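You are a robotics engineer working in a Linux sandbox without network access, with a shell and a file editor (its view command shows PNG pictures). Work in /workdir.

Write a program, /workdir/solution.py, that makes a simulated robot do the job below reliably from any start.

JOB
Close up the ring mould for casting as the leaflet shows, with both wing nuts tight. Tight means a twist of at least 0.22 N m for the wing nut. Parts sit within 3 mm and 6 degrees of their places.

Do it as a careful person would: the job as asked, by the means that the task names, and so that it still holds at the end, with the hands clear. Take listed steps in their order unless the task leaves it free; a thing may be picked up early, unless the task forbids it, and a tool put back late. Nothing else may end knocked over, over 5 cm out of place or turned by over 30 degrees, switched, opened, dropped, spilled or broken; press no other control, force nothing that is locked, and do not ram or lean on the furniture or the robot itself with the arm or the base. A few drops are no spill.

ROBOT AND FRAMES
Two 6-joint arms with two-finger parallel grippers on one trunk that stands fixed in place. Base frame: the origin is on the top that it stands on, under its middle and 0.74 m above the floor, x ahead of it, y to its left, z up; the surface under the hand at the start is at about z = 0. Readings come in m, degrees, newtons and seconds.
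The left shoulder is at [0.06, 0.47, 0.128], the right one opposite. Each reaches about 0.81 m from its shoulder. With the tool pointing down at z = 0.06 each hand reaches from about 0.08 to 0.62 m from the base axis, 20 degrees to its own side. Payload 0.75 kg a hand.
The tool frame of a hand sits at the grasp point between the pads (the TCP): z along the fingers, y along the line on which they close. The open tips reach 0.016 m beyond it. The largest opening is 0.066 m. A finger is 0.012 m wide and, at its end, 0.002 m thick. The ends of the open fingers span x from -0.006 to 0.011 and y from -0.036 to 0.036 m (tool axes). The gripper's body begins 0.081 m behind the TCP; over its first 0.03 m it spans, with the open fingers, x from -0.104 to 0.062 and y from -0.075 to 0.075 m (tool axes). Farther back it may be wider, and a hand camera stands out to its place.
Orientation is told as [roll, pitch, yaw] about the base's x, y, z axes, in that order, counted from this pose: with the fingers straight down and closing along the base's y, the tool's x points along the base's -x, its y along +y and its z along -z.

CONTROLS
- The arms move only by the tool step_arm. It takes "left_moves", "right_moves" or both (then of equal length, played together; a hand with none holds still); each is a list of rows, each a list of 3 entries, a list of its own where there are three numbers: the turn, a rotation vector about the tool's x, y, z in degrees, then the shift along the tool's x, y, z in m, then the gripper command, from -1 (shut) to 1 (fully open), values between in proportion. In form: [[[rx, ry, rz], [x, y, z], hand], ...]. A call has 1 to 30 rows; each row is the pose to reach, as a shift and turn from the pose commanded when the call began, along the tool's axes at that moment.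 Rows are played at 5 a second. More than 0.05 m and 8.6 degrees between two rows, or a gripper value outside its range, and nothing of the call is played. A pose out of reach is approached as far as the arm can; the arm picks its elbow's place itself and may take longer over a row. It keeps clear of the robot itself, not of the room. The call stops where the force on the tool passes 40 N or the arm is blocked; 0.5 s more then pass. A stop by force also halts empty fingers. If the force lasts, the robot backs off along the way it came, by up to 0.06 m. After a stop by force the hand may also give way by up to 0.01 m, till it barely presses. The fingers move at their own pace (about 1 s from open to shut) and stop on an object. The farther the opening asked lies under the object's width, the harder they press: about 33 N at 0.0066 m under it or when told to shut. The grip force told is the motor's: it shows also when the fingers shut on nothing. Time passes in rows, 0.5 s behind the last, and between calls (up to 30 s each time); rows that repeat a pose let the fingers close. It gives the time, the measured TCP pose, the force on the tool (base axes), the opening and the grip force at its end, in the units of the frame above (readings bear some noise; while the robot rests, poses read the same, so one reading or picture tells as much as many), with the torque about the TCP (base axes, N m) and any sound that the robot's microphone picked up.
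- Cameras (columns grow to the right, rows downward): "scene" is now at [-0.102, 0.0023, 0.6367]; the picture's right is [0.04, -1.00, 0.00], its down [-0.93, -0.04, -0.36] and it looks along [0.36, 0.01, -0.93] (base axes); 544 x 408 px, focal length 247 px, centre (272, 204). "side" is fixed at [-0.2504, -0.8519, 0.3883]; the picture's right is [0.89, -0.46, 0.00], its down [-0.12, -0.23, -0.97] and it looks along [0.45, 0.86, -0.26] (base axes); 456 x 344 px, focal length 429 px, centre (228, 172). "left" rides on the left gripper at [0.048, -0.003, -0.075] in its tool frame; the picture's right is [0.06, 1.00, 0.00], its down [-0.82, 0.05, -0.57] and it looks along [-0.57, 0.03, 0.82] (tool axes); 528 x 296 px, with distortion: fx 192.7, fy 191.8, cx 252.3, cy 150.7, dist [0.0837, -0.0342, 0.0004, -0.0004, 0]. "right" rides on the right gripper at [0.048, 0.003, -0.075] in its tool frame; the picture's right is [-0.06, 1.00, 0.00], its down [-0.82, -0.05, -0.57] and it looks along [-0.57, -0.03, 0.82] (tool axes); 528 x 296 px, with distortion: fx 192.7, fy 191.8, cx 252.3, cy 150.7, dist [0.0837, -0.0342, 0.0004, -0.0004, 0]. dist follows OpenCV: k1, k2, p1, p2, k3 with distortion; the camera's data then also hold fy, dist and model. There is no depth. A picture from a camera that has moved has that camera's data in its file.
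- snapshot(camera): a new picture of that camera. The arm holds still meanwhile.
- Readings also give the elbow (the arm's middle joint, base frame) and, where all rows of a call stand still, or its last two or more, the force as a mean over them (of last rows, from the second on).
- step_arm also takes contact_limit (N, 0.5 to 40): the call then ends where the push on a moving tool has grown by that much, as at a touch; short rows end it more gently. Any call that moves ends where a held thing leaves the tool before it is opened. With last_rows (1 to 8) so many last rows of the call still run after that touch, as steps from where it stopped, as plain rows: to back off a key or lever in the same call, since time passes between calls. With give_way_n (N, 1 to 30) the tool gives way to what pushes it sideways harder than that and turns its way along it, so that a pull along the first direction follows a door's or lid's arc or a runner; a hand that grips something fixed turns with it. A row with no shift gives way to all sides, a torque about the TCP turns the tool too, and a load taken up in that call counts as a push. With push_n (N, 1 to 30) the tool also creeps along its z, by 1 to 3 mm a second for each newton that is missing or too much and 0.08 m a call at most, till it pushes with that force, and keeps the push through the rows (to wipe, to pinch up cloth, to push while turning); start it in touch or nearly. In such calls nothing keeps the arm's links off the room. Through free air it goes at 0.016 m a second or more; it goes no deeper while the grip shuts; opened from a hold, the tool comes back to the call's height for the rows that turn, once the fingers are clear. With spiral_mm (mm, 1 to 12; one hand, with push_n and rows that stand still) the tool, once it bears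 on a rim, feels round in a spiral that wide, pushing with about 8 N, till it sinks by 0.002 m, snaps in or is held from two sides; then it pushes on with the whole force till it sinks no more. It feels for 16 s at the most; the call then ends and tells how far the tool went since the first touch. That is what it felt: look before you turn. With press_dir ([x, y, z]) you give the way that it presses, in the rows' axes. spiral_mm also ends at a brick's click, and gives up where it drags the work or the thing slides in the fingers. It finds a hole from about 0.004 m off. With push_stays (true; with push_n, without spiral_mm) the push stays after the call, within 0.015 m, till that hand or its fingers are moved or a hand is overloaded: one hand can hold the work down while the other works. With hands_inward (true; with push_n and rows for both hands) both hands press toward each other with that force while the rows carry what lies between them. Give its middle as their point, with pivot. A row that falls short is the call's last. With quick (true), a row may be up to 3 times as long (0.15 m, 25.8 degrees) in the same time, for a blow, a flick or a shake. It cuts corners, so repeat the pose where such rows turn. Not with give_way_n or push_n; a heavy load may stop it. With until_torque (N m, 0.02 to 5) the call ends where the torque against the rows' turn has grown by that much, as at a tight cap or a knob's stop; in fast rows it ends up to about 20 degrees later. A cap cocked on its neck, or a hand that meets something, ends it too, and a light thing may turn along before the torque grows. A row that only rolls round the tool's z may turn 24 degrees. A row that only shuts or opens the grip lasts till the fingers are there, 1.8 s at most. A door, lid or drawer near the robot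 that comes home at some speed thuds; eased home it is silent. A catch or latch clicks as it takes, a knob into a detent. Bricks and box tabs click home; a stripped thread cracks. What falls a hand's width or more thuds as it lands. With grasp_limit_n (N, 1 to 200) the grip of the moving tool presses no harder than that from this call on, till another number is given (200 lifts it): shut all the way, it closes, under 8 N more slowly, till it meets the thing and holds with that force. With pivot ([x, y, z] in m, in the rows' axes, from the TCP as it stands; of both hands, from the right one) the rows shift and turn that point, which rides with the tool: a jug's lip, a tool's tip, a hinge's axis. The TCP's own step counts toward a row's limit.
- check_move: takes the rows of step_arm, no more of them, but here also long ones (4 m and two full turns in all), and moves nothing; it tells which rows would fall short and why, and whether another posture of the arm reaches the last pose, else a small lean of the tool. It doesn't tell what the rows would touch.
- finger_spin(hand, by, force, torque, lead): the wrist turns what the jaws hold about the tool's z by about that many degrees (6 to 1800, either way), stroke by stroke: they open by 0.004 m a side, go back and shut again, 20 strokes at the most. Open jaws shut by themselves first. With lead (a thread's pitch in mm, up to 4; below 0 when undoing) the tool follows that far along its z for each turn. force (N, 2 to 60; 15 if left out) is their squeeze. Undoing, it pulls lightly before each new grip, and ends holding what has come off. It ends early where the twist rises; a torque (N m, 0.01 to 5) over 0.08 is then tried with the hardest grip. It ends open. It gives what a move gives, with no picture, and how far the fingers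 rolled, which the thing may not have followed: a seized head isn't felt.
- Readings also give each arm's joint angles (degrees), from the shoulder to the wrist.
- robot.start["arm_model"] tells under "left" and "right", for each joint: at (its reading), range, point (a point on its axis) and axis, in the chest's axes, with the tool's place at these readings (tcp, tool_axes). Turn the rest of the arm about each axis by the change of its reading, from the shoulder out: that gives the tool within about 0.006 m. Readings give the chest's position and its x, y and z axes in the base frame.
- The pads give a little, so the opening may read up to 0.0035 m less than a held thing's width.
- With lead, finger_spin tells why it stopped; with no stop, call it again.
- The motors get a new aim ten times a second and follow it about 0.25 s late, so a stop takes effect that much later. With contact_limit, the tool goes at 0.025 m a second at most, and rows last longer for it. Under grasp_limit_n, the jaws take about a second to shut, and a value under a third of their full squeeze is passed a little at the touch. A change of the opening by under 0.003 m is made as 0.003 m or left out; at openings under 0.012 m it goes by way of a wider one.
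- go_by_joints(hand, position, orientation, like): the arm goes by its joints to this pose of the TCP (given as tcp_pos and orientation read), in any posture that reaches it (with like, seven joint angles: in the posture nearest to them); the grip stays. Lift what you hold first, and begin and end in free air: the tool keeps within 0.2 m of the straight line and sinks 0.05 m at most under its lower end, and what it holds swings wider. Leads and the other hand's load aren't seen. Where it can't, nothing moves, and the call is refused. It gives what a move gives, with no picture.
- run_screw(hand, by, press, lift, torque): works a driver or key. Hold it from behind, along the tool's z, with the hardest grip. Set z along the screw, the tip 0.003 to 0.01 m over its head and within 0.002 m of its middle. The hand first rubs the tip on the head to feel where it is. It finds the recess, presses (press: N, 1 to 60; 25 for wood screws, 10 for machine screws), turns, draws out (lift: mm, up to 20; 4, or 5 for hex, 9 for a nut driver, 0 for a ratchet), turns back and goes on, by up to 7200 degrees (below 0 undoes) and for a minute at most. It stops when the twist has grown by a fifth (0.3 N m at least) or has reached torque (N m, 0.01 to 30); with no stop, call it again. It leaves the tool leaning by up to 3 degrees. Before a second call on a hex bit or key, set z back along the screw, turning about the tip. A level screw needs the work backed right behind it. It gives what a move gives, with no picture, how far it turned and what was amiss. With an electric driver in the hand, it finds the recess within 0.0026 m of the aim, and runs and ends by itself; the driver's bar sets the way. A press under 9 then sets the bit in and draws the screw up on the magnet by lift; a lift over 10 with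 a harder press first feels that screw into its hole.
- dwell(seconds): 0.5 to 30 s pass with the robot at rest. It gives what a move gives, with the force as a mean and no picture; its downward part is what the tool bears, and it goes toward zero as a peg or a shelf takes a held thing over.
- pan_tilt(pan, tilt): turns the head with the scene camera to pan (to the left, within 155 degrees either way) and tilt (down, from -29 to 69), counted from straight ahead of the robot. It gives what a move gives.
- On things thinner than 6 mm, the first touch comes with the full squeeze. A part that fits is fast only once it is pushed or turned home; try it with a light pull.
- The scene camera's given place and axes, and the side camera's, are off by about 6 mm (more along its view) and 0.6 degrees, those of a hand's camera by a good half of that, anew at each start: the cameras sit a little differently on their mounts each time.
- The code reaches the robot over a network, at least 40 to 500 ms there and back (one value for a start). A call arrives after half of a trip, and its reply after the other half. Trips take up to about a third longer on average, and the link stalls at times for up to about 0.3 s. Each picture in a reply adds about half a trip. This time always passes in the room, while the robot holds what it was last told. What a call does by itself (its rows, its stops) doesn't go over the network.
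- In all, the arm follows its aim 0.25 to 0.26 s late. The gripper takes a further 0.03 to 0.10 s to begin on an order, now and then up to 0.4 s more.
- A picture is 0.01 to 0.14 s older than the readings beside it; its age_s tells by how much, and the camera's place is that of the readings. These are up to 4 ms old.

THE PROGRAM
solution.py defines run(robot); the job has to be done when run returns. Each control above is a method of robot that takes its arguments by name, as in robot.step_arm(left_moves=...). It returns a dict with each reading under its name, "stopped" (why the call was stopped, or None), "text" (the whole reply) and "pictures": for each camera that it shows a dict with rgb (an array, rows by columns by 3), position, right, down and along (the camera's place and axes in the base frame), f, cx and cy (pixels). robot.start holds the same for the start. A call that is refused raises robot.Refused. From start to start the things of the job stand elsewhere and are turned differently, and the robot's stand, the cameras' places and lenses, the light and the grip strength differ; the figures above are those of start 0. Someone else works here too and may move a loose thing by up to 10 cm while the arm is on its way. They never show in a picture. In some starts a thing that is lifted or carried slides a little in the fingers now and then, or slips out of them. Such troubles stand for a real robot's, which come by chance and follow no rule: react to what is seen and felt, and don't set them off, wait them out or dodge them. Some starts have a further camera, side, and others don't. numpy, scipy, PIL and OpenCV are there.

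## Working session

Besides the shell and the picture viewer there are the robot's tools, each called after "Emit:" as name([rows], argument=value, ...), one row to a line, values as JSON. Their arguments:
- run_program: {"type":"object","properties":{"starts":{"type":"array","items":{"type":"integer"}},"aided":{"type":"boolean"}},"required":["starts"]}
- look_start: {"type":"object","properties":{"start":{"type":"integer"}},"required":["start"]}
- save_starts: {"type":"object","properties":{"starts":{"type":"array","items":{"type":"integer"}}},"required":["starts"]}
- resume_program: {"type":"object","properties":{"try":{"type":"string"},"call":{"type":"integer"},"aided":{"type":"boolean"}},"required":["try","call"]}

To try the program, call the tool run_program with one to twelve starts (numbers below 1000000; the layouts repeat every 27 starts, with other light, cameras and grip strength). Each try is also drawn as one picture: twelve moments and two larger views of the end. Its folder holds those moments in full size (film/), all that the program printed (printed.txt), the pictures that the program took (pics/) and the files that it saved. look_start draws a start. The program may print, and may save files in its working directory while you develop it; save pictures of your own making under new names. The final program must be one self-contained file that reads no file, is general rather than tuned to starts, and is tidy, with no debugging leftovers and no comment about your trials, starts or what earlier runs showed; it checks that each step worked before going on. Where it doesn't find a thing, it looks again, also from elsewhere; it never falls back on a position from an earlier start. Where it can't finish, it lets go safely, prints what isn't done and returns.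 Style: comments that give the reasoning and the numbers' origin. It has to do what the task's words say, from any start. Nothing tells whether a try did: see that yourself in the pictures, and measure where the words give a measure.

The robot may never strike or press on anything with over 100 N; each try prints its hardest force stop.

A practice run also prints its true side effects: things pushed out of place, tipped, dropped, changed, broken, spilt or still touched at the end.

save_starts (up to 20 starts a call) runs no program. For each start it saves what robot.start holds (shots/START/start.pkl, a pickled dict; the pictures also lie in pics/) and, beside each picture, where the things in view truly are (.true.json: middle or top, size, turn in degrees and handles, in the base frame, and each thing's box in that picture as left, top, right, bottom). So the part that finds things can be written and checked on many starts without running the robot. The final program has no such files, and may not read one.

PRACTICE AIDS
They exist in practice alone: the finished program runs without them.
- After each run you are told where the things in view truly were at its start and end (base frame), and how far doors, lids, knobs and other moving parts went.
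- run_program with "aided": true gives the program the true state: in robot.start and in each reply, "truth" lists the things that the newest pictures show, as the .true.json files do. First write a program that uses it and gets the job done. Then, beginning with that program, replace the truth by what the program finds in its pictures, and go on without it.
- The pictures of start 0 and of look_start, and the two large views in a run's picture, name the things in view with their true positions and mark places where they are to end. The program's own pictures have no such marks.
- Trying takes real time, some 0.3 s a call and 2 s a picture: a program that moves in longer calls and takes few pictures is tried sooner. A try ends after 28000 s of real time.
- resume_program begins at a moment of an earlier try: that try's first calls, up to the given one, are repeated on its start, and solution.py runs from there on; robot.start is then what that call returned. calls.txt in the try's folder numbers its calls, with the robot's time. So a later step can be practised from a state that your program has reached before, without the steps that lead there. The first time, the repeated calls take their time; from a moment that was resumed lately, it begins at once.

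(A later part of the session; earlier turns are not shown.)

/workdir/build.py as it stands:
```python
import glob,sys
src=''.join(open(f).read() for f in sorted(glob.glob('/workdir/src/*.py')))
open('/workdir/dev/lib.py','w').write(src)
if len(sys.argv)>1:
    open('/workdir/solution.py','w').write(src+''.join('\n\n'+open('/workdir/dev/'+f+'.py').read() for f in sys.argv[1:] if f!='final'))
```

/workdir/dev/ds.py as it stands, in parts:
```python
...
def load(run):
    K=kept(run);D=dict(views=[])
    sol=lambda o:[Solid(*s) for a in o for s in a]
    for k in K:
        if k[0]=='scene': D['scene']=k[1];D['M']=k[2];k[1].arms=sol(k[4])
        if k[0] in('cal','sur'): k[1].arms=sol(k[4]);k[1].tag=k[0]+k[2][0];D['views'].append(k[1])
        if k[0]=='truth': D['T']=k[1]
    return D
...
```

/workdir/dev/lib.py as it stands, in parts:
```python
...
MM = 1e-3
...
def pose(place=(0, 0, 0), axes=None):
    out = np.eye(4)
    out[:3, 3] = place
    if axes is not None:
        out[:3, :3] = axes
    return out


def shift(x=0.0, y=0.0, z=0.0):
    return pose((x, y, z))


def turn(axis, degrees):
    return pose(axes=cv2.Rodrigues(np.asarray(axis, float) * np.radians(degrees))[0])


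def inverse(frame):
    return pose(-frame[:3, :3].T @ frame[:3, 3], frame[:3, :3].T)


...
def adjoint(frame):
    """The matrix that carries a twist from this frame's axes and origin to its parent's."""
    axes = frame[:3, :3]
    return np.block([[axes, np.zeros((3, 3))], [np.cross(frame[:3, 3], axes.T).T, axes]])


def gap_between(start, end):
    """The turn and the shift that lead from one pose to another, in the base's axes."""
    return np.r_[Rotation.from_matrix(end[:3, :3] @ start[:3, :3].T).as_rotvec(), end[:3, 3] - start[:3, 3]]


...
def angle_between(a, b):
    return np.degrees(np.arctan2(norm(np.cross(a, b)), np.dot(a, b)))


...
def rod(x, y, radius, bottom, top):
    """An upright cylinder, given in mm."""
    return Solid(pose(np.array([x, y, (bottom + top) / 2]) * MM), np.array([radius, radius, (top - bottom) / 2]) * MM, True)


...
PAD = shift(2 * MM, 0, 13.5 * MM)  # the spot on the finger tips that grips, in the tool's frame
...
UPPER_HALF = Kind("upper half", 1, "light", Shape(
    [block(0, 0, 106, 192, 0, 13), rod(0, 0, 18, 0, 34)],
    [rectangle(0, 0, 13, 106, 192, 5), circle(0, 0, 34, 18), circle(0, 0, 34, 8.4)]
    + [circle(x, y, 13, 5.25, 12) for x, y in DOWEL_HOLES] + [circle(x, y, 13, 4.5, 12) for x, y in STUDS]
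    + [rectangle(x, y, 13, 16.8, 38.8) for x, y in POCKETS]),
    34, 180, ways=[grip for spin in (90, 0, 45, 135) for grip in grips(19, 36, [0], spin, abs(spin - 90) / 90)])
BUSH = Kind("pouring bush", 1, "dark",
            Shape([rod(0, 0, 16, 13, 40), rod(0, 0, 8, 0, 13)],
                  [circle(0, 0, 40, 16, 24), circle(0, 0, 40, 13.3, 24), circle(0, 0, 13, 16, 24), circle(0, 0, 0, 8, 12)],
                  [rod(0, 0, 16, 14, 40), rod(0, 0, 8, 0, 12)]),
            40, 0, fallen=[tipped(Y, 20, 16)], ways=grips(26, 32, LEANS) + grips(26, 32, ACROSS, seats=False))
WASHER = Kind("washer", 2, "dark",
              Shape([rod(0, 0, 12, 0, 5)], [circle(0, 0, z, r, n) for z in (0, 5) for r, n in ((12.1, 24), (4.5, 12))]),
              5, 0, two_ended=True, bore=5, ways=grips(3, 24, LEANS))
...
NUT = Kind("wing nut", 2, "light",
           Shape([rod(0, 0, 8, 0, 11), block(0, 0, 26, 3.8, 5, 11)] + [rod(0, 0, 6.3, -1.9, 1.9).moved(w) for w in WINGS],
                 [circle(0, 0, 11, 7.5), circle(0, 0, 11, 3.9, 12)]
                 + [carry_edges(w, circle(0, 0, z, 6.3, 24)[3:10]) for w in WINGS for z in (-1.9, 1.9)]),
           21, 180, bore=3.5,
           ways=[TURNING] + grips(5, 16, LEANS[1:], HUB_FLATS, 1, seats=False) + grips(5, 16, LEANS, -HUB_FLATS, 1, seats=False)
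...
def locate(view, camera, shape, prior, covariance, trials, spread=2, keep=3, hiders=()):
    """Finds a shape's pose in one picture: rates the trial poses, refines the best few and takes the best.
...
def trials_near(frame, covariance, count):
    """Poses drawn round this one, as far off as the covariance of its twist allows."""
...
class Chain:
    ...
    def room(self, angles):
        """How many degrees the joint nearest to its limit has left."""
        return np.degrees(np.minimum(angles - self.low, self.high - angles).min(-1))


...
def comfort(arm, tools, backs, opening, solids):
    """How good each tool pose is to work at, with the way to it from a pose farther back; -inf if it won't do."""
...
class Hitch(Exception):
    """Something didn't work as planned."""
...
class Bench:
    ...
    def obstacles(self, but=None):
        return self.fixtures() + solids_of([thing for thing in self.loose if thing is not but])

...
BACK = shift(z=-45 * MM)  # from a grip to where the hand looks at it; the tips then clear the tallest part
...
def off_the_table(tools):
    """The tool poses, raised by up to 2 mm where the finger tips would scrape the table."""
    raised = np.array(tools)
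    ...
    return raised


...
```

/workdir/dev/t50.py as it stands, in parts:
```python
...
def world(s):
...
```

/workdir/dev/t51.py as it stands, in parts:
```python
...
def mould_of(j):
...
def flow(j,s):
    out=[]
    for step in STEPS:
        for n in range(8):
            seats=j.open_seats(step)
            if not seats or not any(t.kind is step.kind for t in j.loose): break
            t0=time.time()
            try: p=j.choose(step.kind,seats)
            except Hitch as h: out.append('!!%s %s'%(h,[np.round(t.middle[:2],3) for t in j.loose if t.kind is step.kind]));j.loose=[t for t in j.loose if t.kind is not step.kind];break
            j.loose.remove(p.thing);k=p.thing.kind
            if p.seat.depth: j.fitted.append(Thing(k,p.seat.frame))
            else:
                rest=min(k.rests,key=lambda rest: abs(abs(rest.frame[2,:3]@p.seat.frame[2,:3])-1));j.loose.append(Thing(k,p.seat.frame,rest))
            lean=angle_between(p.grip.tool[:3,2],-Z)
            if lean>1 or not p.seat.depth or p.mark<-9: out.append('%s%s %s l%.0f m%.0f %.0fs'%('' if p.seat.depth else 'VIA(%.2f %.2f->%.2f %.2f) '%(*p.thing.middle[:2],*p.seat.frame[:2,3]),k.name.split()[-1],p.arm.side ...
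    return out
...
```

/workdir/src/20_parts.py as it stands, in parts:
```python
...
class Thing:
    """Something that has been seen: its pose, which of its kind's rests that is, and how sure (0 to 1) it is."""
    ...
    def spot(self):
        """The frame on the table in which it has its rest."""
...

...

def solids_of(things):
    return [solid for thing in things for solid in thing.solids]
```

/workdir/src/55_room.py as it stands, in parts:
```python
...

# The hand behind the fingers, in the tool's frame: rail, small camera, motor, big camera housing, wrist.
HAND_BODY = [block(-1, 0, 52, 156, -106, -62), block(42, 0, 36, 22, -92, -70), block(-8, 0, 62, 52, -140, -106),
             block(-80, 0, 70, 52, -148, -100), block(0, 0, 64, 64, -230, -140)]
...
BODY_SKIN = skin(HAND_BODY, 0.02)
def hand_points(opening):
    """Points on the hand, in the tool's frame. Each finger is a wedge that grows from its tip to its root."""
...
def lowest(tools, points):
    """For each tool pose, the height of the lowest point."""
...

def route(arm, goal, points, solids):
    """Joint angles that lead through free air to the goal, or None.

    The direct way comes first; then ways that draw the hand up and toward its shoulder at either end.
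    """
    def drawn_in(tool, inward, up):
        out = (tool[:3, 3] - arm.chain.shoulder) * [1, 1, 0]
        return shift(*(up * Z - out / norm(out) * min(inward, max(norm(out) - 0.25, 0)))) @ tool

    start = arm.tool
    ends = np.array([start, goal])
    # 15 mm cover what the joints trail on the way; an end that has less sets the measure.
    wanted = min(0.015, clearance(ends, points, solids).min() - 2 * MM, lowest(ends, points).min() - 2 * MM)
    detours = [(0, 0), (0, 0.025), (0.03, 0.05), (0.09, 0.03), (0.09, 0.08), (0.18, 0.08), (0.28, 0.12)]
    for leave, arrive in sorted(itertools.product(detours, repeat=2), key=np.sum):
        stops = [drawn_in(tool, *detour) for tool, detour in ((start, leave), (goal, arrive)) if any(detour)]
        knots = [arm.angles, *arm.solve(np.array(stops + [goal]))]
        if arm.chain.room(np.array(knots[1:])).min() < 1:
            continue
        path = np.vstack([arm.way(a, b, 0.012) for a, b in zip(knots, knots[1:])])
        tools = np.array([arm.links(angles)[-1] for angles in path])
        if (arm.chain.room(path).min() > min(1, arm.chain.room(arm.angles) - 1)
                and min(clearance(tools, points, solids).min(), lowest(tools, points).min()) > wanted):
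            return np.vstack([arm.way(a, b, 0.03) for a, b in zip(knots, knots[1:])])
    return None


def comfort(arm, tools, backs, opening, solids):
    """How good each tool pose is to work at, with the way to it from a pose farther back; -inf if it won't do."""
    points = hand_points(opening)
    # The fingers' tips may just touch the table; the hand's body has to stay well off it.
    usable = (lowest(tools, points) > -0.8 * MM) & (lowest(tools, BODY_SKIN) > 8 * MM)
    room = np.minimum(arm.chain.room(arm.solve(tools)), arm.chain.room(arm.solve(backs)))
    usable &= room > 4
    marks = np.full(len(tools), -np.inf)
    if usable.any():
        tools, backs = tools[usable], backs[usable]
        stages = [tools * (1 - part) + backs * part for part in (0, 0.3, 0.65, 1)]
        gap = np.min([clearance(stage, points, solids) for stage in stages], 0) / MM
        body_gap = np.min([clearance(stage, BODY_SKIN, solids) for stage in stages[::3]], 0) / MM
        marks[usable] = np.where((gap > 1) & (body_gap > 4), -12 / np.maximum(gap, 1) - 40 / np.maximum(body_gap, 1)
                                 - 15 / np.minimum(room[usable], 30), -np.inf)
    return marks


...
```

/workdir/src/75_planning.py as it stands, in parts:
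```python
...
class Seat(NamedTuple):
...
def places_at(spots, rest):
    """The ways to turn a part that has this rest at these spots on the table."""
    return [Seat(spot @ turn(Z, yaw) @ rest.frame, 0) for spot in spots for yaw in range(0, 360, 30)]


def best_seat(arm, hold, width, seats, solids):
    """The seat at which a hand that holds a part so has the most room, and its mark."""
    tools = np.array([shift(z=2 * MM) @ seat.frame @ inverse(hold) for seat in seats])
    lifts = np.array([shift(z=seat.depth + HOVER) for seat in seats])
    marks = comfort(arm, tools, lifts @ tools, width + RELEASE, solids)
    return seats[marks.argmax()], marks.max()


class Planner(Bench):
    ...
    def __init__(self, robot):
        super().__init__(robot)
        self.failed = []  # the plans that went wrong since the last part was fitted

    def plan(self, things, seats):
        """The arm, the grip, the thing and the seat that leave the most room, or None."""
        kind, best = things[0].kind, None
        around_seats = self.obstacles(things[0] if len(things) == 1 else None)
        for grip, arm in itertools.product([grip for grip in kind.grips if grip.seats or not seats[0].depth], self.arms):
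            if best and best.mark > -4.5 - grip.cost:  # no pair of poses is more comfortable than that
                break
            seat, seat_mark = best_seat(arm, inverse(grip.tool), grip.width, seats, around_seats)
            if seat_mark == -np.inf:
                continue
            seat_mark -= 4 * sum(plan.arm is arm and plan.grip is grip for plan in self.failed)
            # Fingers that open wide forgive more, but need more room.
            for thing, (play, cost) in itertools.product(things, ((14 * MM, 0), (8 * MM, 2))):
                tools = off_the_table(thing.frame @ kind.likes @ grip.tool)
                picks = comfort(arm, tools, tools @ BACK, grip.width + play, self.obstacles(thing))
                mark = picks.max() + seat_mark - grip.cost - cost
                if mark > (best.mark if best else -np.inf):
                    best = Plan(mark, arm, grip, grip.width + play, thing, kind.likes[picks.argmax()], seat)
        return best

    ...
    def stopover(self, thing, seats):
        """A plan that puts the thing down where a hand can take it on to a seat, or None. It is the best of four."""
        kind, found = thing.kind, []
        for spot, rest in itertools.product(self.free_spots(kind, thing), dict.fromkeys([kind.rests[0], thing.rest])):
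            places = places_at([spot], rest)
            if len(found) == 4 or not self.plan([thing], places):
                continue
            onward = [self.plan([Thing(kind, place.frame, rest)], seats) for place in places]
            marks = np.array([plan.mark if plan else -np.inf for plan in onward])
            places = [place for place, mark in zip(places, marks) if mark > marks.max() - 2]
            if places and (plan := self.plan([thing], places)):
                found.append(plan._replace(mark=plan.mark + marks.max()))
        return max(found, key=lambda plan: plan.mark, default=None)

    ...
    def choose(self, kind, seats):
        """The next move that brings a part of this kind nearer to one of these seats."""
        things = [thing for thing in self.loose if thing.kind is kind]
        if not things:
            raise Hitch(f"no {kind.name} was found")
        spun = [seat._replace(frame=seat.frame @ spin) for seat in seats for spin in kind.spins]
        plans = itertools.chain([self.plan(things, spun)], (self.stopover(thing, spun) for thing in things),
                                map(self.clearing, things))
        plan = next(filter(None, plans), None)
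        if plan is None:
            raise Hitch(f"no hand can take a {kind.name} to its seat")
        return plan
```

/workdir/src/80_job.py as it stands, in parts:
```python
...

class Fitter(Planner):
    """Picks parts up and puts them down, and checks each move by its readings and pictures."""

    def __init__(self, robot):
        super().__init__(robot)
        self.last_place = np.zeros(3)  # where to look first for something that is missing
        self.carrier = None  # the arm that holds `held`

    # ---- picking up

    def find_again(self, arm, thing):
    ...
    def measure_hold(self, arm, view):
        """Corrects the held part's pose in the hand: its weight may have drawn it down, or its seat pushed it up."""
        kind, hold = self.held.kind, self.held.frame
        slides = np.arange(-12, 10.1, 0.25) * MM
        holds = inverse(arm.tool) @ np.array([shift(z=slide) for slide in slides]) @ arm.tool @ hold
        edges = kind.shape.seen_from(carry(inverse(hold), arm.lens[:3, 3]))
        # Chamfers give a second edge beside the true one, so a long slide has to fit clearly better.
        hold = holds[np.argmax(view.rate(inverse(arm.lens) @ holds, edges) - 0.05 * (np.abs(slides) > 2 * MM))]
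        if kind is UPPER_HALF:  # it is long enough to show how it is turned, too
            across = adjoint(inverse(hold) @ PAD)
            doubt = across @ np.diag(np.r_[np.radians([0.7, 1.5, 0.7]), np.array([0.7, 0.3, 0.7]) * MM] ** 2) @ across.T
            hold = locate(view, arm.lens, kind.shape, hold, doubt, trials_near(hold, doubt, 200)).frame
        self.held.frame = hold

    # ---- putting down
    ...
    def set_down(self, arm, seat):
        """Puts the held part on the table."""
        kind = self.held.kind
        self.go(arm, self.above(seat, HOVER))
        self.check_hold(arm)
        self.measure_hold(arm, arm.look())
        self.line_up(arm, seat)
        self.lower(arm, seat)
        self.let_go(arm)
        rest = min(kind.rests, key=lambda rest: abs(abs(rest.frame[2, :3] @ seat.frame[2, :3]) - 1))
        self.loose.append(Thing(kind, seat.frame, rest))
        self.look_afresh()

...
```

```bash
cd /workdir && cp -r src src_bak_028 && python3 - <<'EOF'
import re
def sub(f,a,b):
    s=open(f).read(); assert s.count(a)==1,(f,a,s.count(a)); open(f,'w').write(s.replace(a,b))
f='src/55_room.py'
sub(f,'''
# The hand behind the fingers,''','''# The robot's own guard against meeting itself keeps the hand 15 to 35 mm farther from the feet.
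GUARDED = [solid for y in (470, -470) for solid in (rod(60, y, 115, 0, 85), rod(60, y, 85, 0, 165))]

# The hand behind the fingers,''')
sub(f,'''    start = arm.tool
    ends =''','''    start, solids = arm.tool, solids + GUARDED
    ends =''')
sub(f,'''    points = hand_points(opening)
    # The fingers' tips may just touch the table; the hand's body has to stay well off it.
    usable = (lowest(tools, points) > -0.8 * MM) & (lowest(tools, BODY_SKIN) > 8 * MM)
''','''    points, solids = hand_points(opening), solids + GUARDED
    # The tips may just touch the table, but not where one leads: the other would never get to the part.
    slant = np.abs(tools[:, 2, 1])
    usable = (lowest(tools, points) > (10 * slant - 0.8) * MM) & (lowest(tools, BODY_SKIN) > 8 * MM)
''')
sub(f,'''                                 - 15 / np.minimum(room[usable], 30), -np.inf)''','''                                 - 15 / np.minimum(room[usable], 30) - 10 * slant[usable], -np.inf)''')
f='src/75_planning.py'
sub(f,'''        self.failed = []  # the plans that went wrong since the last part was fitted
''','''        self.failed = []  # arm and tool pose of each grip that went wrong since the last part was fitted

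    def has_failed(self, arm, tools):
        """For each tool pose, whether this arm has just failed within 20 mm and 20 degrees of it."""
        failed = np.zeros(len(tools), bool)
        for tool in (tool for other, tool in self.failed if other is arm):
            gaps = np.array([gap_between(tool, other) for other in tools])
            failed |= (norm(gaps[:, :3], axis=1) < np.radians(20)) & (norm(gaps[:, 3:], axis=1) < 0.02)
        return failed
''')
sub(f,'''            seat_mark -= 4 * sum(plan.arm is arm and plan.grip is grip for plan in self.failed)
''','')
sub(f,'''                mark = picks.max() + seat_mark''','''                picks[self.has_failed(arm, tools)] = -np.inf
                mark = picks.max() + seat_mark''')
sub(f,'''        if plan is None:
            raise Hitch''','''        if plan is None:
            self.failed = []  # with no other way left, those grips get another chance
            raise Hitch''')
EOF
grep -n "failed" src/*.py
```

```text
src/75_planning.py:52:        self.failed = []  # arm and tool pose of each grip that went wrong since the last part was fitted
src/75_planning.py:54:    def has_failed(self, arm, tools):
src/75_planning.py:55:        """For each tool pose, whether this arm has just failed within 20 mm and 20 degrees of it."""
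src/75_planning.py:56:        failed = np.zeros(len(tools), bool)
src/75_planning.py:57:        for tool in (tool for other, tool in self.failed if other is arm):
src/75_planning.py:59:            failed |= (norm(gaps[:, :3], axis=1) < np.radians(20)) & (norm(gaps[:, 3:], axis=1) < 0.02)
src/75_planning.py:60:        return failed
src/75_planning.py:76:                picks[self.has_failed(arm, tools)] = -np.inf
src/75_planning.py:128:            self.failed = []  # with no other way left, those grips get another chance
src/80_job.py:72:            self.failed.append(plan)
src/80_job.py:82:            self.failed.append(plan)
src/80_job.py:198:        self.last_place, self.failed = seat.frame[:3, 3], []
```

```bash
cd /workdir && python3 - <<'EOF'
def sub(f,a,b):
    s=open(f).read(); assert s.count(a)==1,(f,a,s.count(a)); open(f,'w').write(s.replace(a,b))
f='src/80_job.py'
sub(f,'''            self.failed.append(plan)
            raise Hitch(f"there is no room''','''            self.failed.append((arm, tools[0]))
            raise Hitch(f"there is no room''')
sub(f,'''            self.failed.append(plan)
            raise Hitch(f"the fingers missed''','''            self.failed.append((arm, tool))
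            raise Hitch(f"the fingers missed''')
sub(f,'''        if kind is UPPER_HALF:  # it is long enough to show how it is turned, too
            across = adjoint(inverse(hold) @ PAD)
            doubt = across @ np.diag(np.r_[np.radians([0.7, 1.5, 0.7]), np.array([0.7, 0.3, 0.7]) * MM] ** 2) @ across.T
            hold = locate(view, arm.lens, kind.shape, hold, doubt, trials_near(hold, doubt, 200)).frame
        self.held.frame = hold
''','''
        def fit_within(pivot, slide, count, **options):
            doubt = between_pads(hold, pivot, slide)
            return locate(view, arm.lens, kind.shape, hold, doubt, trials_near(hold, doubt, count), **options)

        if kind is UPPER_HALF:  # it is long enough to show how it is turned, too
            hold = fit_within(1.5, 0.7, 200).frame
        elif kind is not WASHER:
            # A small part's few edges are believed only where they leave no doubt that it was gripped askew.
            close, free = fit_within(0.5, 0.3, 50, spread=1, keep=5), fit_within(4, 1.5, 1500, spread=1, keep=5)
            if free.share >= max(0.9, close.share + 0.2):
                hold = free.frame
        self.held.frame = hold
''')
sub(f,'''

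class Fitter(Planner):''','''

def between_pads(hold, pivot, slide):
    """Covariance of the twist of a held part that may have pivoted (degrees) and slid (mm) between the pads."""
    across = adjoint(inverse(hold) @ PAD)
    return across @ np.diag(np.r_[np.radians([0.6, pivot, 0.6]), np.array([slide, 0.25, slide]) * MM] ** 2) @ across.T


class Fitter(Planner):''')
EOF
python3 build.py; grep -E "turn " runs/028_start1/log.txt | cut -c1-150 | head -40; grep -E "turn " runs/028_start16/log.txt | cut -c1-150 | head -20
```

```text
  turn 179 j6 90 w 0.0155 off [ 1.85 -0.06 20.24] z 21.6 F [-0.2  0.2  0.7] Tz 0.05 n 423
  turn 181 j6 90 w 0.0155 off [ 1.16  0.35 20.28] z 21.0 F [0.1 1.2 0.4] Tz 0.04 n 428
  turn 181 j6 90 w 0.0155 off [ 1.56  0.14 20.59] z 20.4 F [0.2 0.2 0.1] Tz 0.06 n 433
  turn 180 j6 90 w 0.0155 off [ 1.47  0.04 20.61] z 19.8 F [-0.1  2.   0. ] Tz 0.0 n 438
  turn 180 j6 89 w 0.0155 off [ 1.38  0.17 20.67] z 19.1 F [1.9 2.2 1.1] Tz 0.08 n 443
  turn 181 j6 89 w 0.0155 off [ 1.69  0.16 20.77] z 18.5 F [1.  0.1 0.4] Tz 0.11 n 448
  turn 181 j6 89 w 0.0155 off [ 1.09  0.26 20.9 ] z 17.9 F [0.7 1.9 0.3] Tz 0.07 n 453
  turn 181 j6 90 w 0.0155 off [ 1.1   0.26 20.69] z 17.5 F [-0.5 -2.2  0.1] Tz 0.04 n 458
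  turn 181 j6 90 w 0.0155 off [ 1.4   0.16 20.28] z 17.5 F [1.4 0.8 0.6] Tz -0.03 n 463
  turn 180 j6 89 w 0.0155 off [ 0.61  0.36 19.79] z 17.5 F [1.  2.6 0.3] Tz 0.09 n 468
  turn 181 j6 -71 w 0.0155 off [ 1.6  -0.04 19.78] z 17.5 F [0.4 0.5 0.9] Tz -0.1 n 473
  turn 4 j6 -69 w 0.0155 off [ 1.6  -0.07 19.65] z 17.5 F [0.6 1.7 3.8] Tz 0.13 n 474
  turn 4 j6 -66 w 0.0156 off [ 1.5   0.05 19.77] z 17.5 F [ 0.2 -1.1 -0.1] Tz 0.27 n 475
  turn 4 j6 -62 w 0.0158 off [ 1.71 -0.15 19.66] z 17.5 F [1.5 1.2 0.4] Tz 0.28 n 476
  turn 4 j6 -59 w 0.016 off [ 1.6  -0.15 19.67] z 17.5 F [-0.9 -3.9  1.1] Tz 0.37 n 477
  turn 4 j6 -55 w 0.016 off [ 1.6  -0.06 19.66] z 17.5 F [ 0.5 -1.5 -0.3] Tz 0.4 n 478
  turn 4 j6 -51 w 0.016 off [ 1.61 -0.07 19.65] z 17.5 F [-0.6 -3.7 -0.1] Tz 0.47 n 479
  turn 4 j6 -48 w 0.016 off [ 1.6  -0.07 19.65] z 17.5 F [ 0.8 -2.5  0.5] Tz 0.5 n 480
  turn 4 j6 -44 w 0.0162 off [ 1.61 -0.06 19.65] z 17.5 F [ 0.  -2.7  0.2] Tz 0.61 n 481
  turn 182 j6 90 w 0.0155 off [ 0.26  0.87 18.49] z 22.9 F [ 0.   1.8 -0.3] Tz 0.04 n 496
  turn 180 j6 89 w 0.0155 off [ 0.77  0.96 20.01] z 22.2 F [ 0.4  0.4 -1.2] Tz 0.05 n 501
  turn 181 j6 89 w 0.0155 off [ 0.97  0.86 20.04] z 21.6 F [-0.6  2.4  0.2] Tz 0.04 n 506
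  turn 181 j6 90 w 0.0155 off [ 0.66  0.86 20.57] z 21.0 F [0.6 2.  0.1] Tz 0.02 n 511
  turn 180 j6 90 w 0.0155 off [ 0.66  1.06 20.89] z 20.4 F [-1.2  2.9  0.7] Tz 0.04 n 516
  turn 181 j6 90 w 0.0155 off [ 0.76  1.16 20.82] z 19.7 F [-0.4  1.2 -0.3] Tz 0.06 n 521
  turn 180 j6 89 w 0.0155 off [ 0.46  1.06 21.03] z 19.1 F [-1.1  2.8  0.3] Tz 0.05 n 526
  turn 181 j6 90 w 0.0155 off [ 0.96  1.07 21.16] z 18.5 F [-0.2  1.2  0.6] Tz 0.03 n 531
  turn 180 j6 89 w 0.0155 off [ 0.44  1.16 20.9 ] z 17.9 F [0.  1.2 0.4] Tz 0.1 n 536
  turn 181 j6 89 w 0.0155 off [ 0.64  0.96 21.06] z 17.5 F [-0.3  1.1  0.8] Tz 0.08 n 541
  turn 181 j6 -62 w 0.0156 off [-0.87  1.06 21.03] z 17.5 F [-0.4 -1.2 -0.6] Tz -0.01 n 546
  turn 4 j6 -60 w 0.0156 off [-0.96  1.06 21.03] z 17.5 F [-1.8  1.1 -0.3] Tz 0.3 n 547
  turn 4 j6 -57 w 0.016 off [-0.67  1.05 21.04] z 17.5 F [ 0.7 -1.6  2.1] Tz 0.3 n 548
  turn 4 j6 -53 w 0.0162 off [-0.66  1.06 21.02] z 17.5 F [-1.2 -1.   0.6] Tz 0.38 n 549
  turn 4 j6 -50 w 0.0162 off [-0.56  0.96 21.04] z 17.5 F [-0.8 -0.7  0. ] Tz 0.45 n 550
  turn 4 j6 -46 w 0.0162 off [-0.56  0.96 21.04] z 17.5 F [-1.1 -0.5 -0.8] Tz 0.53 n 551
  turn 182 j6 90 w 0.0151 off [-0.86  0.89 18.98] z 23.9 F [0.5 4.8 0.4] Tz 0.06 n 488
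  turn 180 j6 89 w 0.0151 off [-1.76  0.89 19.7 ] z 23.2 F [ 0.   2.5 -1. ] Tz 0.05 n 493
  turn 181 j6 90 w 0.0151 off [-1.27  0.99 20.22] z 22.6 F [1.  3.6 0.4] Tz 0.04 n 498
  turn 180 j6 90 w 0.0151 off [-1.87  0.99 20.35] z 22.0 F [0.3 4.4 0.2] Tz 0.05 n 503
  turn 180 j6 89 w 0.0151 off [-1.67  0.9  20.47] z 21.4 F [0.5 2.6 0. ] Tz 0.01 n 508
  turn 180 j6 89 w 0.0151 off [-1.67  1.1  20.6 ] z 20.7 F [-0.4 -0.1  0.7] Tz 0.07 n 513
  turn 181 j6 90 w 0.0151 off [-1.88  1.2  21.02] z 20.1 F [0.1 3.9 1.9] Tz 0.03 n 518
  turn 180 j6 89 w 0.0151 off [-2.38  1.   21.34] z 19.5 F [ 0.1  2.9 -0.4] Tz 0.06 n 523
  turn 181 j6 89 w 0.0151 off [-1.59  0.9  21.37] z 18.9 F [0.4 1.8 0.4] Tz 0.08 n 528
  turn 181 j6 89 w 0.0151 off [-1.7   1.   21.38] z 18.2 F [0.4 3.2 0.3] Tz 0.09 n 533
  turn 181 j6 -71 w 0.0151 off [-0.19  0.4  21.37] z 18.2 F [-0.8 -0.4  0. ] Tz -0.21 n 538
  turn 4 j6 -70 w 0.0151 off [-0.08  0.31 21.38] z 18.2 F [0.8 0.  0.4] Tz 0.08 n 539
  turn 4 j6 -66 w 0.0151 off [-0.18  0.42 21.4 ] z 18.1 F [0.8 0.9 1.1] Tz 0.23 n 540
  turn 4 j6 -63 w 0.0155 off [-0.19  0.41 21.4 ] z 18.1 F [-0.3 -2.8  0.1] Tz 0.26 n 541
  turn 4 j6 -59 w 0.0155 off [-0.08  0.22 21.42] z 18.1 F [-0.2 -1.7  0.1] Tz 0.34 n 542
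  turn 4 j6 -55 w 0.0155 off [-0.18  0.21 21.43] z 18.1 F [ 0.5 -0.6  0.2] Tz 0.43 n 543
  turn 4 j6 -52 w 0.0158 off [-0.18  0.31 21.45] z 18.1 F [ 0.  -2.7 -0.5] Tz 0.41 n 544
  turn 4 j6 -48 w 0.0158 off [-0.28  0.31 21.46] z 18.1 F [ 0.3 -0.8 -0.3] Tz 0.56 n 545
  turn 155 j6 90 w 0.0151 off [ 1.11  1.28 18.3 ] z 23.4 F [ 0.3 -1.   1.6] Tz 0.05 n 563
  turn 180 j6 90 w 0.0151 off [ 0.98  0.97 18.82] z 22.8 F [ 1.  -1.6  2.1] Tz 0.04 n 568
```

```bash
cd /workdir && cat > dev/t56.py <<'EOF'
from t51 import *
for s in map(int,sys.argv[1:]):
    for ly in ((0,45,90,135) if s in(4,7,20,21) else (0,)):
        t50.LY=ly;j,T=world(s);j.mould,sh=mould_of(j)
        print(s,ly,j.mould[:2,3],len(j.loose),flow(j,s),flush=True)
EOF
cd dev; (OMP_NUM_THREADS=1 timeout 550 python3 t56.py 0 1 2 3 4 5 6 8 9 10 11 12 13 14 > /tmp/a.txt 2>&1 &) ; OMP_NUM_THREADS=1 timeout 550 python3 t56.py 7 15 16 17 18 19 20 21 22 23 24 25 26 > /tmp/b.txt 2>&1; sleep 5; cat /tmp/a.txt /tmp/b.txt | cut -c1-330
```

```text
0 0 [0.15 0.05] 11 ['core l l15 m-8 1s', 'washer l l0 m-9 2s', 'VIA(0.04 -0.07->0.28 0.00) nut r l15 m-15 23s']
1 0 [0.2 0. ] 11 ['washer l l15 m-14 2s', 'nut r l0 m-9 0s', 'VIA(0.10 0.00->0.32 0.06) nut l l15 m-15 26s']
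2 0 [0.15 0.05] 12 ['VIA(0.06 -0.32->0.28 0.06) nut r l25 m-13 9s']
3 0 [0.2 0. ] 12 ['core l l15 m-7 1s', 'core r l0 m-9 1s', 'washer r l15 m-15 2s']
4 0 [ 0.15 -0.05] 12 ['core l l15 m-8 0s', 'bush l l55 m-10 1s', 'washer l l0 m-9 5s', 'washer r l15 m-17 2s', 'VIA(0.00 -0.32->0.28 -0.12) nut r l33 m-13 15s']
4 45 [ 0.15 -0.05] 12 ['core l l15 m-8 0s', 'bush l l48 m-10 1s', 'washer l l0 m-9 4s', 'washer r l15 m-17 2s', 'VIA(0.00 -0.32->0.28 -0.12) nut r l33 m-13 10s']
4 90 [ 0.15 -0.05] 12 ['core l l15 m-8 0s', 'bush l l48 m-11 1s', 'washer l l0 m-9 4s', 'washer r l15 m-17 2s', 'VIA(0.00 -0.32->0.28 -0.12) nut r l33 m-13 12s']
4 135 [ 0.15 -0.05] 12 ['core l l15 m-8 0s', 'bush l l48 m-11 1s', 'washer l l0 m-9 5s', 'washer r l15 m-17 2s', 'VIA(0.00 -0.32->0.28 -0.12) nut r l33 m-13 10s']
5 0 [0.15 0.05] 11 ['core l l0 m-10 1s', 'bush l l15 m-7 0s', 'washer l l0 m-12 2s', 'VIA(-0.04 -0.10->0.02 0.12) nut r l15 m-13 10s']
6 0 [0.2 0. ] 11 ['VIA(0.03 -0.08->0.32 0.06) nut r l25 m-13 14s']
8 0 [0.2 0. ] 11 ['core r l15 m-7 0s', 'washer l l0 m-11 3s']
9 0 [0.2  0.05] 12 ['washer l l0 m-10 2s']
10 0 [0.2 0. ] 10 ['core l l15 m-8 0s']
11 0 [0.2  0.05] 12 ['core l l15 m-8 0s', 'washer l l0 m-13 2s', 'VIA(0.10 -0.25->0.08 0.08) nut r l0 m-10 2s']
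12 0 [0.2 0. ] 12 ['washer r l0 m-9 4s', 'washer r l15 m-15 1s']
13 0 [0.15 0.05] 12 ['core l l15 m-8 1s', 'core l l15 m-8 1s', 'VIA(-0.02 -0.31->0.28 0.04) nut r l15 m-12 10s']
14 0 [0.2 0. ] 11 ['bush r l15 m-6 2s']
7 0 [ 0.15 -0.05] 11 ['!!no hand can take a dowel pin to its seat [array([ 0.07, -0.03])]', 'core l l15 m-9 0s', 'washer r l0 m-9 2s']
7 45 [ 0.15 -0.05] 11 ['!!no hand can take a dowel pin to its seat [array([ 0.07, -0.03])]', 'core l l15 m-9 1s', 'washer r l0 m-9 3s']
7 90 [ 0.15 -0.05] 11 ['VIA(0.07 -0.03->0.25 -0.09) pin r l70 m-23 104s', 'pin r l40 m-9 2s', 'core l l15 m-9 0s', 'washer r l0 m-9 2s']
7 135 [ 0.15 -0.05] 11 ['!!no hand can take a dowel pin to its seat [array([ 0.07, -0.03])]', 'core l l15 m-9 0s', 'washer r l0 m-9 2s']
15 0 [0.2 0. ] 12 ['washer l l0 m-10 2s']
16 0 [0.2 0. ] 12 ['core l l15 m-7 0s', 'washer r l0 m-10 3s', 'nut r l0 m-18 0s']
17 0 [0.15 0.05] 12 ['core l l15 m-8 0s', 'nut l l0 m-13 0s', 'VIA(0.00 -0.32->0.28 0.00) nut r l25 m-13 9s']
18 0 [0.2 0. ] 12 ['core l l15 m-8 0s', 'washer l l0 m-11 3s']
19 0 [0.2 0. ] 11 ['core l l15 m-8 0s', 'nut r l0 m-15 0s']
20 0 [0.2 0. ] 12 ['core l l0 m-10 1s', 'VIA(0.09 0.29->0.30 0.05) bush l l90 m-22 62s', 'bush l l55 m-9 1s', 'washer r l0 m-10 3s']
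20 45 [0.2 0. ] 12 ['core l l0 m-10 1s', '!!no hand can take a pouring bush to its seat [array([0.09, 0.29])]', 'washer r l0 m-10 2s']
20 90 [0.2 0. ] 12 ['core l l0 m-10 1s', 'VIA(0.09 0.29->0.30 0.05) bush l l90 m-21 52s', 'bush l l55 m-9 1s', 'washer r l0 m-10 3s']
20 135 [0.2 0. ] 12 ['core l l0 m-10 1s', 'bush l l33 m-8 1s', 'washer r l0 m-10 3s']
21 0 [0.2  0.05] 12 ['core l l15 m-8 1s', 'bush l l55 m-11 1s', 'VIA(0.24 -0.09->0.08 0.08) nut r l0 m-11 2s']
21 45 [0.2  0.05] 12 ['core l l15 m-8 0s', 'bush l l55 m-11 1s', 'VIA(0.24 -0.09->0.08 0.08) nut r l0 m-11 2s']
21 90 [0.2  0.05] 12 ['core l l15 m-8 0s', 'bush l l55 m-11 1s', 'VIA(0.24 -0.09->0.08 0.08) nut r l0 m-11 2s']
21 135 [0.2  0.05] 12 ['core l l15 m-8 0s', 'bush l l55 m-12 1s', 'VIA(0.24 -0.09->0.08 0.08) nut r l0 m-11 3s']
22 0 [0.2 0. ] 12 ['core l l15 m-9 1s', 'core l l15 m-11 1s', 'washer r l0 m-9 2s']
23 0 [0.15 0.  ] 12 ['washer r l0 m-10 5s', 'washer r l15 m-15 2s']
24 0 [ 0.2  -0.05] 12 ['core l l25 m-18 1s', 'washer r l0 m-9 4s', 'washer r l0 m-10 2s', 'VIA(0.12 -0.33->0.32 -0.10) nut r l25 m-14 17s']
25 0 [0.2 0. ] 12 ['bush l l15 m-6 1s', 'washer r l0 m-9 3s']
26 0 [0.15 0.05] 11 ['core l l15 m-11 1s', 'nut l l0 m-14 0s']
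```

```bash
cd /workdir && grep -E "PLAN pouring|again|HITCH" runs/028_start20/log.txt | sed -n 7,16p | cut -c1-200; cat > dev/t57.py <<'EOF'
from t51 import *
t50.LY=int(sys.argv[2]);j,T=world(int(sys.argv[1]));j.mould,sh=mould_of(j)
for t in T: print(t['name'],np.round(t['centre'],3),t['yaw'],t['tilt'])
S=pickle.load(open(sorted(glob.glob('runs/028_start20/cp/*.pkl'),key=lambda f:int(f.split('/')[-1][:-4]))[0],'rb'))
for p in S['lists']['loose']:
    if 'bush' in p[0]: print(p[1])
b=[t for t in j.loose if t.kind is BUSH][0];print(b.frame)
j.loose=[t for t in j.loose if t.kind in (BUSH,WASHER,NUT)]
for g in BUSH.grips:
  for arm in j.arms[1:]:
    tools=off_the_table(b.frame@BUSH.likes@g.tool);m=comfort(arm,tools,tools@BACK,g.width+.008,j.obstacles(b))
    print(arm.side,round(angle_between(g.tool[:3,2],-Z)),m.max())
EOF
cd dev; python3 t57.py 20 45
```

```text
  again [-0.    0.01 -0.01  0.63 -6.28  0.12] sh 0.94 mk 0.34 from plan [-0.    0.01  0.01  0.41 -6.3   0.12] T[ 0.7 -0.3 -0.1] tilt 0 yaw 102.0
PLAN pouring bush left -8.5 lean 48 cost 3.2 open 46 bushL(80,288)0.74 -> [192.25   1.39  43.96] 1.1s call 246
  again [-0.04 -0.18  1.91  2.14  0.15 -0.53] sh 0.80 mk 0.23 from plan [-0.04 -0.18  1.91  2.34  0.78 -0.47] T[-2.1  0.3  0.5] tilt 90 yaw 67.0
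HITCH in pick : the fingers missed the pouring bush t 518.5 call 257
PLAN pouring bush left -8.6 lean 48 cost 3.2 open 46 bushL(79,289)0.84 -> [192.25   1.39  43.96] 1.0s call 259
  again [ 0.15  0.28  0.97  2.11  0.67 -2.48] sh 0.61 mk 0.35 from plan [ 0.16  0.27  3.04  3.3   1.41 -2.59] T[-1.6 -0.6  2.4] tilt 90 yaw 67.0
HITCH in pick : the fingers missed the pouring bush t 549.6 call 270
PLAN pouring bush left -9.0 lean 55 cost 3.7 open 46 bushL(79,290)0.85 -> [192.25   1.39  43.96] 0.9s call 273
  again [-0.03 -0.15  3.64  3.39 -0.84 -0.66] sh 0.88 mk 0.27 from plan [-0.03 -0.15  3.64  3.87  0.32 -0.61] T[-2.   0.2  0.6] tilt 90 yaw 67.0
HITCH in pick : the fingers missed the pouring bush t 578.1 call 282
dowel pin [0.16 0.16 0.02] 60.0 0
dowel pin [0.02 0.14 0.02] 13.0 0
slot core [0.12 0.07 0.01] -56.0 0
slot core [ 0.32 -0.    0.01] -143.0 0
slot core [0.12 0.18 0.01] 39.0 0
slot core [0.32 0.15 0.01] 99.0 0
upper mould half [ 0.24 -0.36  0.02] 102.0 0
pouring bush [0.09 0.29 0.02] 67.0 90
thick washer [ 0.14 -0.12  0.  ] 142.0 0
thick washer [ 0.1  -0.23  0.  ] -112.0 0
wing nut [ 0.1  -0.01  0.01] -17.0 0
wing nut [ 0.08 -0.15  0.01] 110.0 0
mould leaflet [ 0.49 -0.05  0.13] -90.0 0
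dowel holder [0.17 0.3  0.01] -114.0 0
[[-0.   -0.41 -0.91  0.1 ]
 [ 0.   -0.91  0.41  0.28]
 [-1.    0.    0.    0.02]
 [ 0.    0.    0.    1.  ]]
[[-0.   -0.93 -0.37  0.09]
 [ 0.   -0.37  0.93  0.27]
 [-1.    0.    0.    0.02]
 [ 0.    0.    0.    1.  ]]
left 0 -inf
left 15 -inf
left 15 -inf
left 25 -inf
left 25 -inf
left 33 -inf
left 33 -inf
left 40 -inf
left 40 -inf
left 48 -inf
left 48 -inf
left 55 -inf
left 55 -inf
left 70 -inf
left 70 -inf
left 90 -inf
left 90 -4.014562397786941
```

```bash
cd /workdir && python3 - <<'EOF'
def sub(f,a,b):
    s=open(f).read(); assert s.count(a)==1,(f,a,s.count(a)); open(f,'w').write(s.replace(a,b))
f='src/75_planning.py'
sub(f,'''    """The ways to turn a part that has this rest at these spots on the table."""
    return [Seat(spot @ turn(Z, yaw) @ rest.frame, 0) for spot in spots for yaw in range(0, 360, 30)]
''','''    """The ways to turn a part that has this rest at these spots on the table. A fallen one lies on either side."""
    sides = [rest.frame] if rest.frame[2, 2] > 0.5 else [rest.frame, rest.frame @ turn(Z, 180)]
    return [Seat(spot @ turn(Z, yaw) @ side, 0) for spot in spots for yaw in range(0, 360, 30) for side in sides]
''')
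sub(f,'''[Thing(kind, place.frame, rest)], seats)''','''[at_rest(kind, place.frame)], seats)''')
f='src/20_parts.py'
sub(f,'''def solids_of(things):''','''def at_rest(kind, frame):
    """The thing that lies on the table in this pose."""
    things = [Thing(kind, frame @ like, rest) for rest in kind.rests for like in kind.likes]
    return max(things, key=lambda thing: thing.spot[2, 2])


def solids_of(things):''')
f='src/80_job.py'
sub(f,'''        rest = min(kind.rests, key=lambda rest: abs(abs(rest.frame[2, :3] @ seat.frame[2, :3]) - 1))
        self.loose.append(Thing(kind, seat.frame, rest))
''','''        self.loose.append(at_rest(kind, seat.frame))
''')
f='dev/t51.py'
sub(f,'''rest=min(k.rests,key=lambda rest: abs(abs(rest.frame[2,:3]@p.seat.frame[2,:3])-1));j.loose.append(Thing(k,p.seat.frame,rest))''','''j.loose.append(at_rest(k,p.seat.frame))''')
EOF
python3 build.py; cd dev;  (OMP_NUM_THREADS=1 timeout 560 python3 t56.py 20 > /tmp/a.txt 2>&1 &) ; OMP_NUM_THREADS=1 timeout 560 python3 t56.py 7 > /tmp/b.txt 2>&1; sleep 5; cat /tmp/a.txt /tmp/b.txt | cut -c1-330
```

```text
20 0 [0.2 0. ] 12 ['core l l0 m-10 1s', 'VIA(0.09 0.29->0.30 0.05) bush l l90 m-20 111s', 'bush l l55 m-9 1s', 'washer r l0 m-10 2s']
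20 45 [0.2 0. ] 12 ['core l l0 m-10 1s', 'VIA(0.09 0.29->0.30 0.05) bush l l90 m-20 128s', 'bush l l55 m-9 1s', 'washer r l0 m-10 2s']
7 0 [ 0.15 -0.05] 11 ['!!no hand can take a dowel pin to its seat [array([ 0.07, -0.03])]', 'core l l15 m-9 1s', 'washer r l0 m-9 2s']
7 45 [ 0.15 -0.05] 11 ['!!no hand can take a dowel pin to its seat [array([ 0.07, -0.03])]', 'core l l15 m-9 1s', 'washer r l0 m-9 3s']
7 90 [ 0.15 -0.05] 11 ['VIA(0.07 -0.03->0.25 -0.09) pin r l70 m-23 207s', 'pin r l40 m-9 2s', 'core l l15 m-9 0s', 'washer r l0 m-9 2s']
7 135 [ 0.15 -0.05] 11 ['!!no hand can take a dowel pin to its seat [array([ 0.07, -0.03])]', 'core l l15 m-9 1s', 'washer r l0 m-9 3s']
```

```bash
cd /workdir && python3 - <<'EOF'
def sub(f,a,b):
    s=open(f).read(); assert s.count(a)==1,(f,a,s.count(a)); open(f,'w').write(s.replace(a,b))
f='src/75_planning.py'
sub(f,'''    """The ways to turn a part that has this rest at these spots on the table. A fallen one lies on either side."""
    sides = [rest.frame] if rest.frame[2, 2] > 0.5 else [rest.frame, rest.frame @ turn(Z, 180)]
    return [Seat(spot @ turn(Z, yaw) @ side, 0) for spot in spots for yaw in range(0, 360, 30) for side in sides]
''','''    """The ways to turn a part that has this rest at these spots on the table."""
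    return [Seat(spot @ turn(Z, yaw) @ rest.frame, 0) for spot in spots for yaw in range(0, 360, 30)]
''')
sub(f,'''[at_rest(kind, place.frame)], seats)''','''[Thing(kind, place.frame, rest)], seats)''')
sub(f,'''    tools = np.array([shift(z=2 * MM) @ seat.frame''','''    # A part that is to lie on its side may as well lie on the opposite one.
    seats = seats + [seat._replace(frame=seat.frame @ turn(Z, 180)) for seat in seats if seat.frame[2, 2] < 0.5]
    tools = np.array([shift(z=2 * MM) @ seat.frame''')
EOF
python3 build.py rec hooks m1; cat dev/t50.py >/dev/null; cd dev; python3 - <<'EOF'
from t51 import *
t50.LY=45;j,T=world(20);j.mould,sh=mould_of(j);print(flow(j,20))
EOF
```

```text
['core l l0 m-10 1s', 'VIA(0.09 0.29->0.30 0.05) bush l l90 m-20 57s', 'bush l l55 m-9 1s', 'washer r l0 m-10 2s']
```

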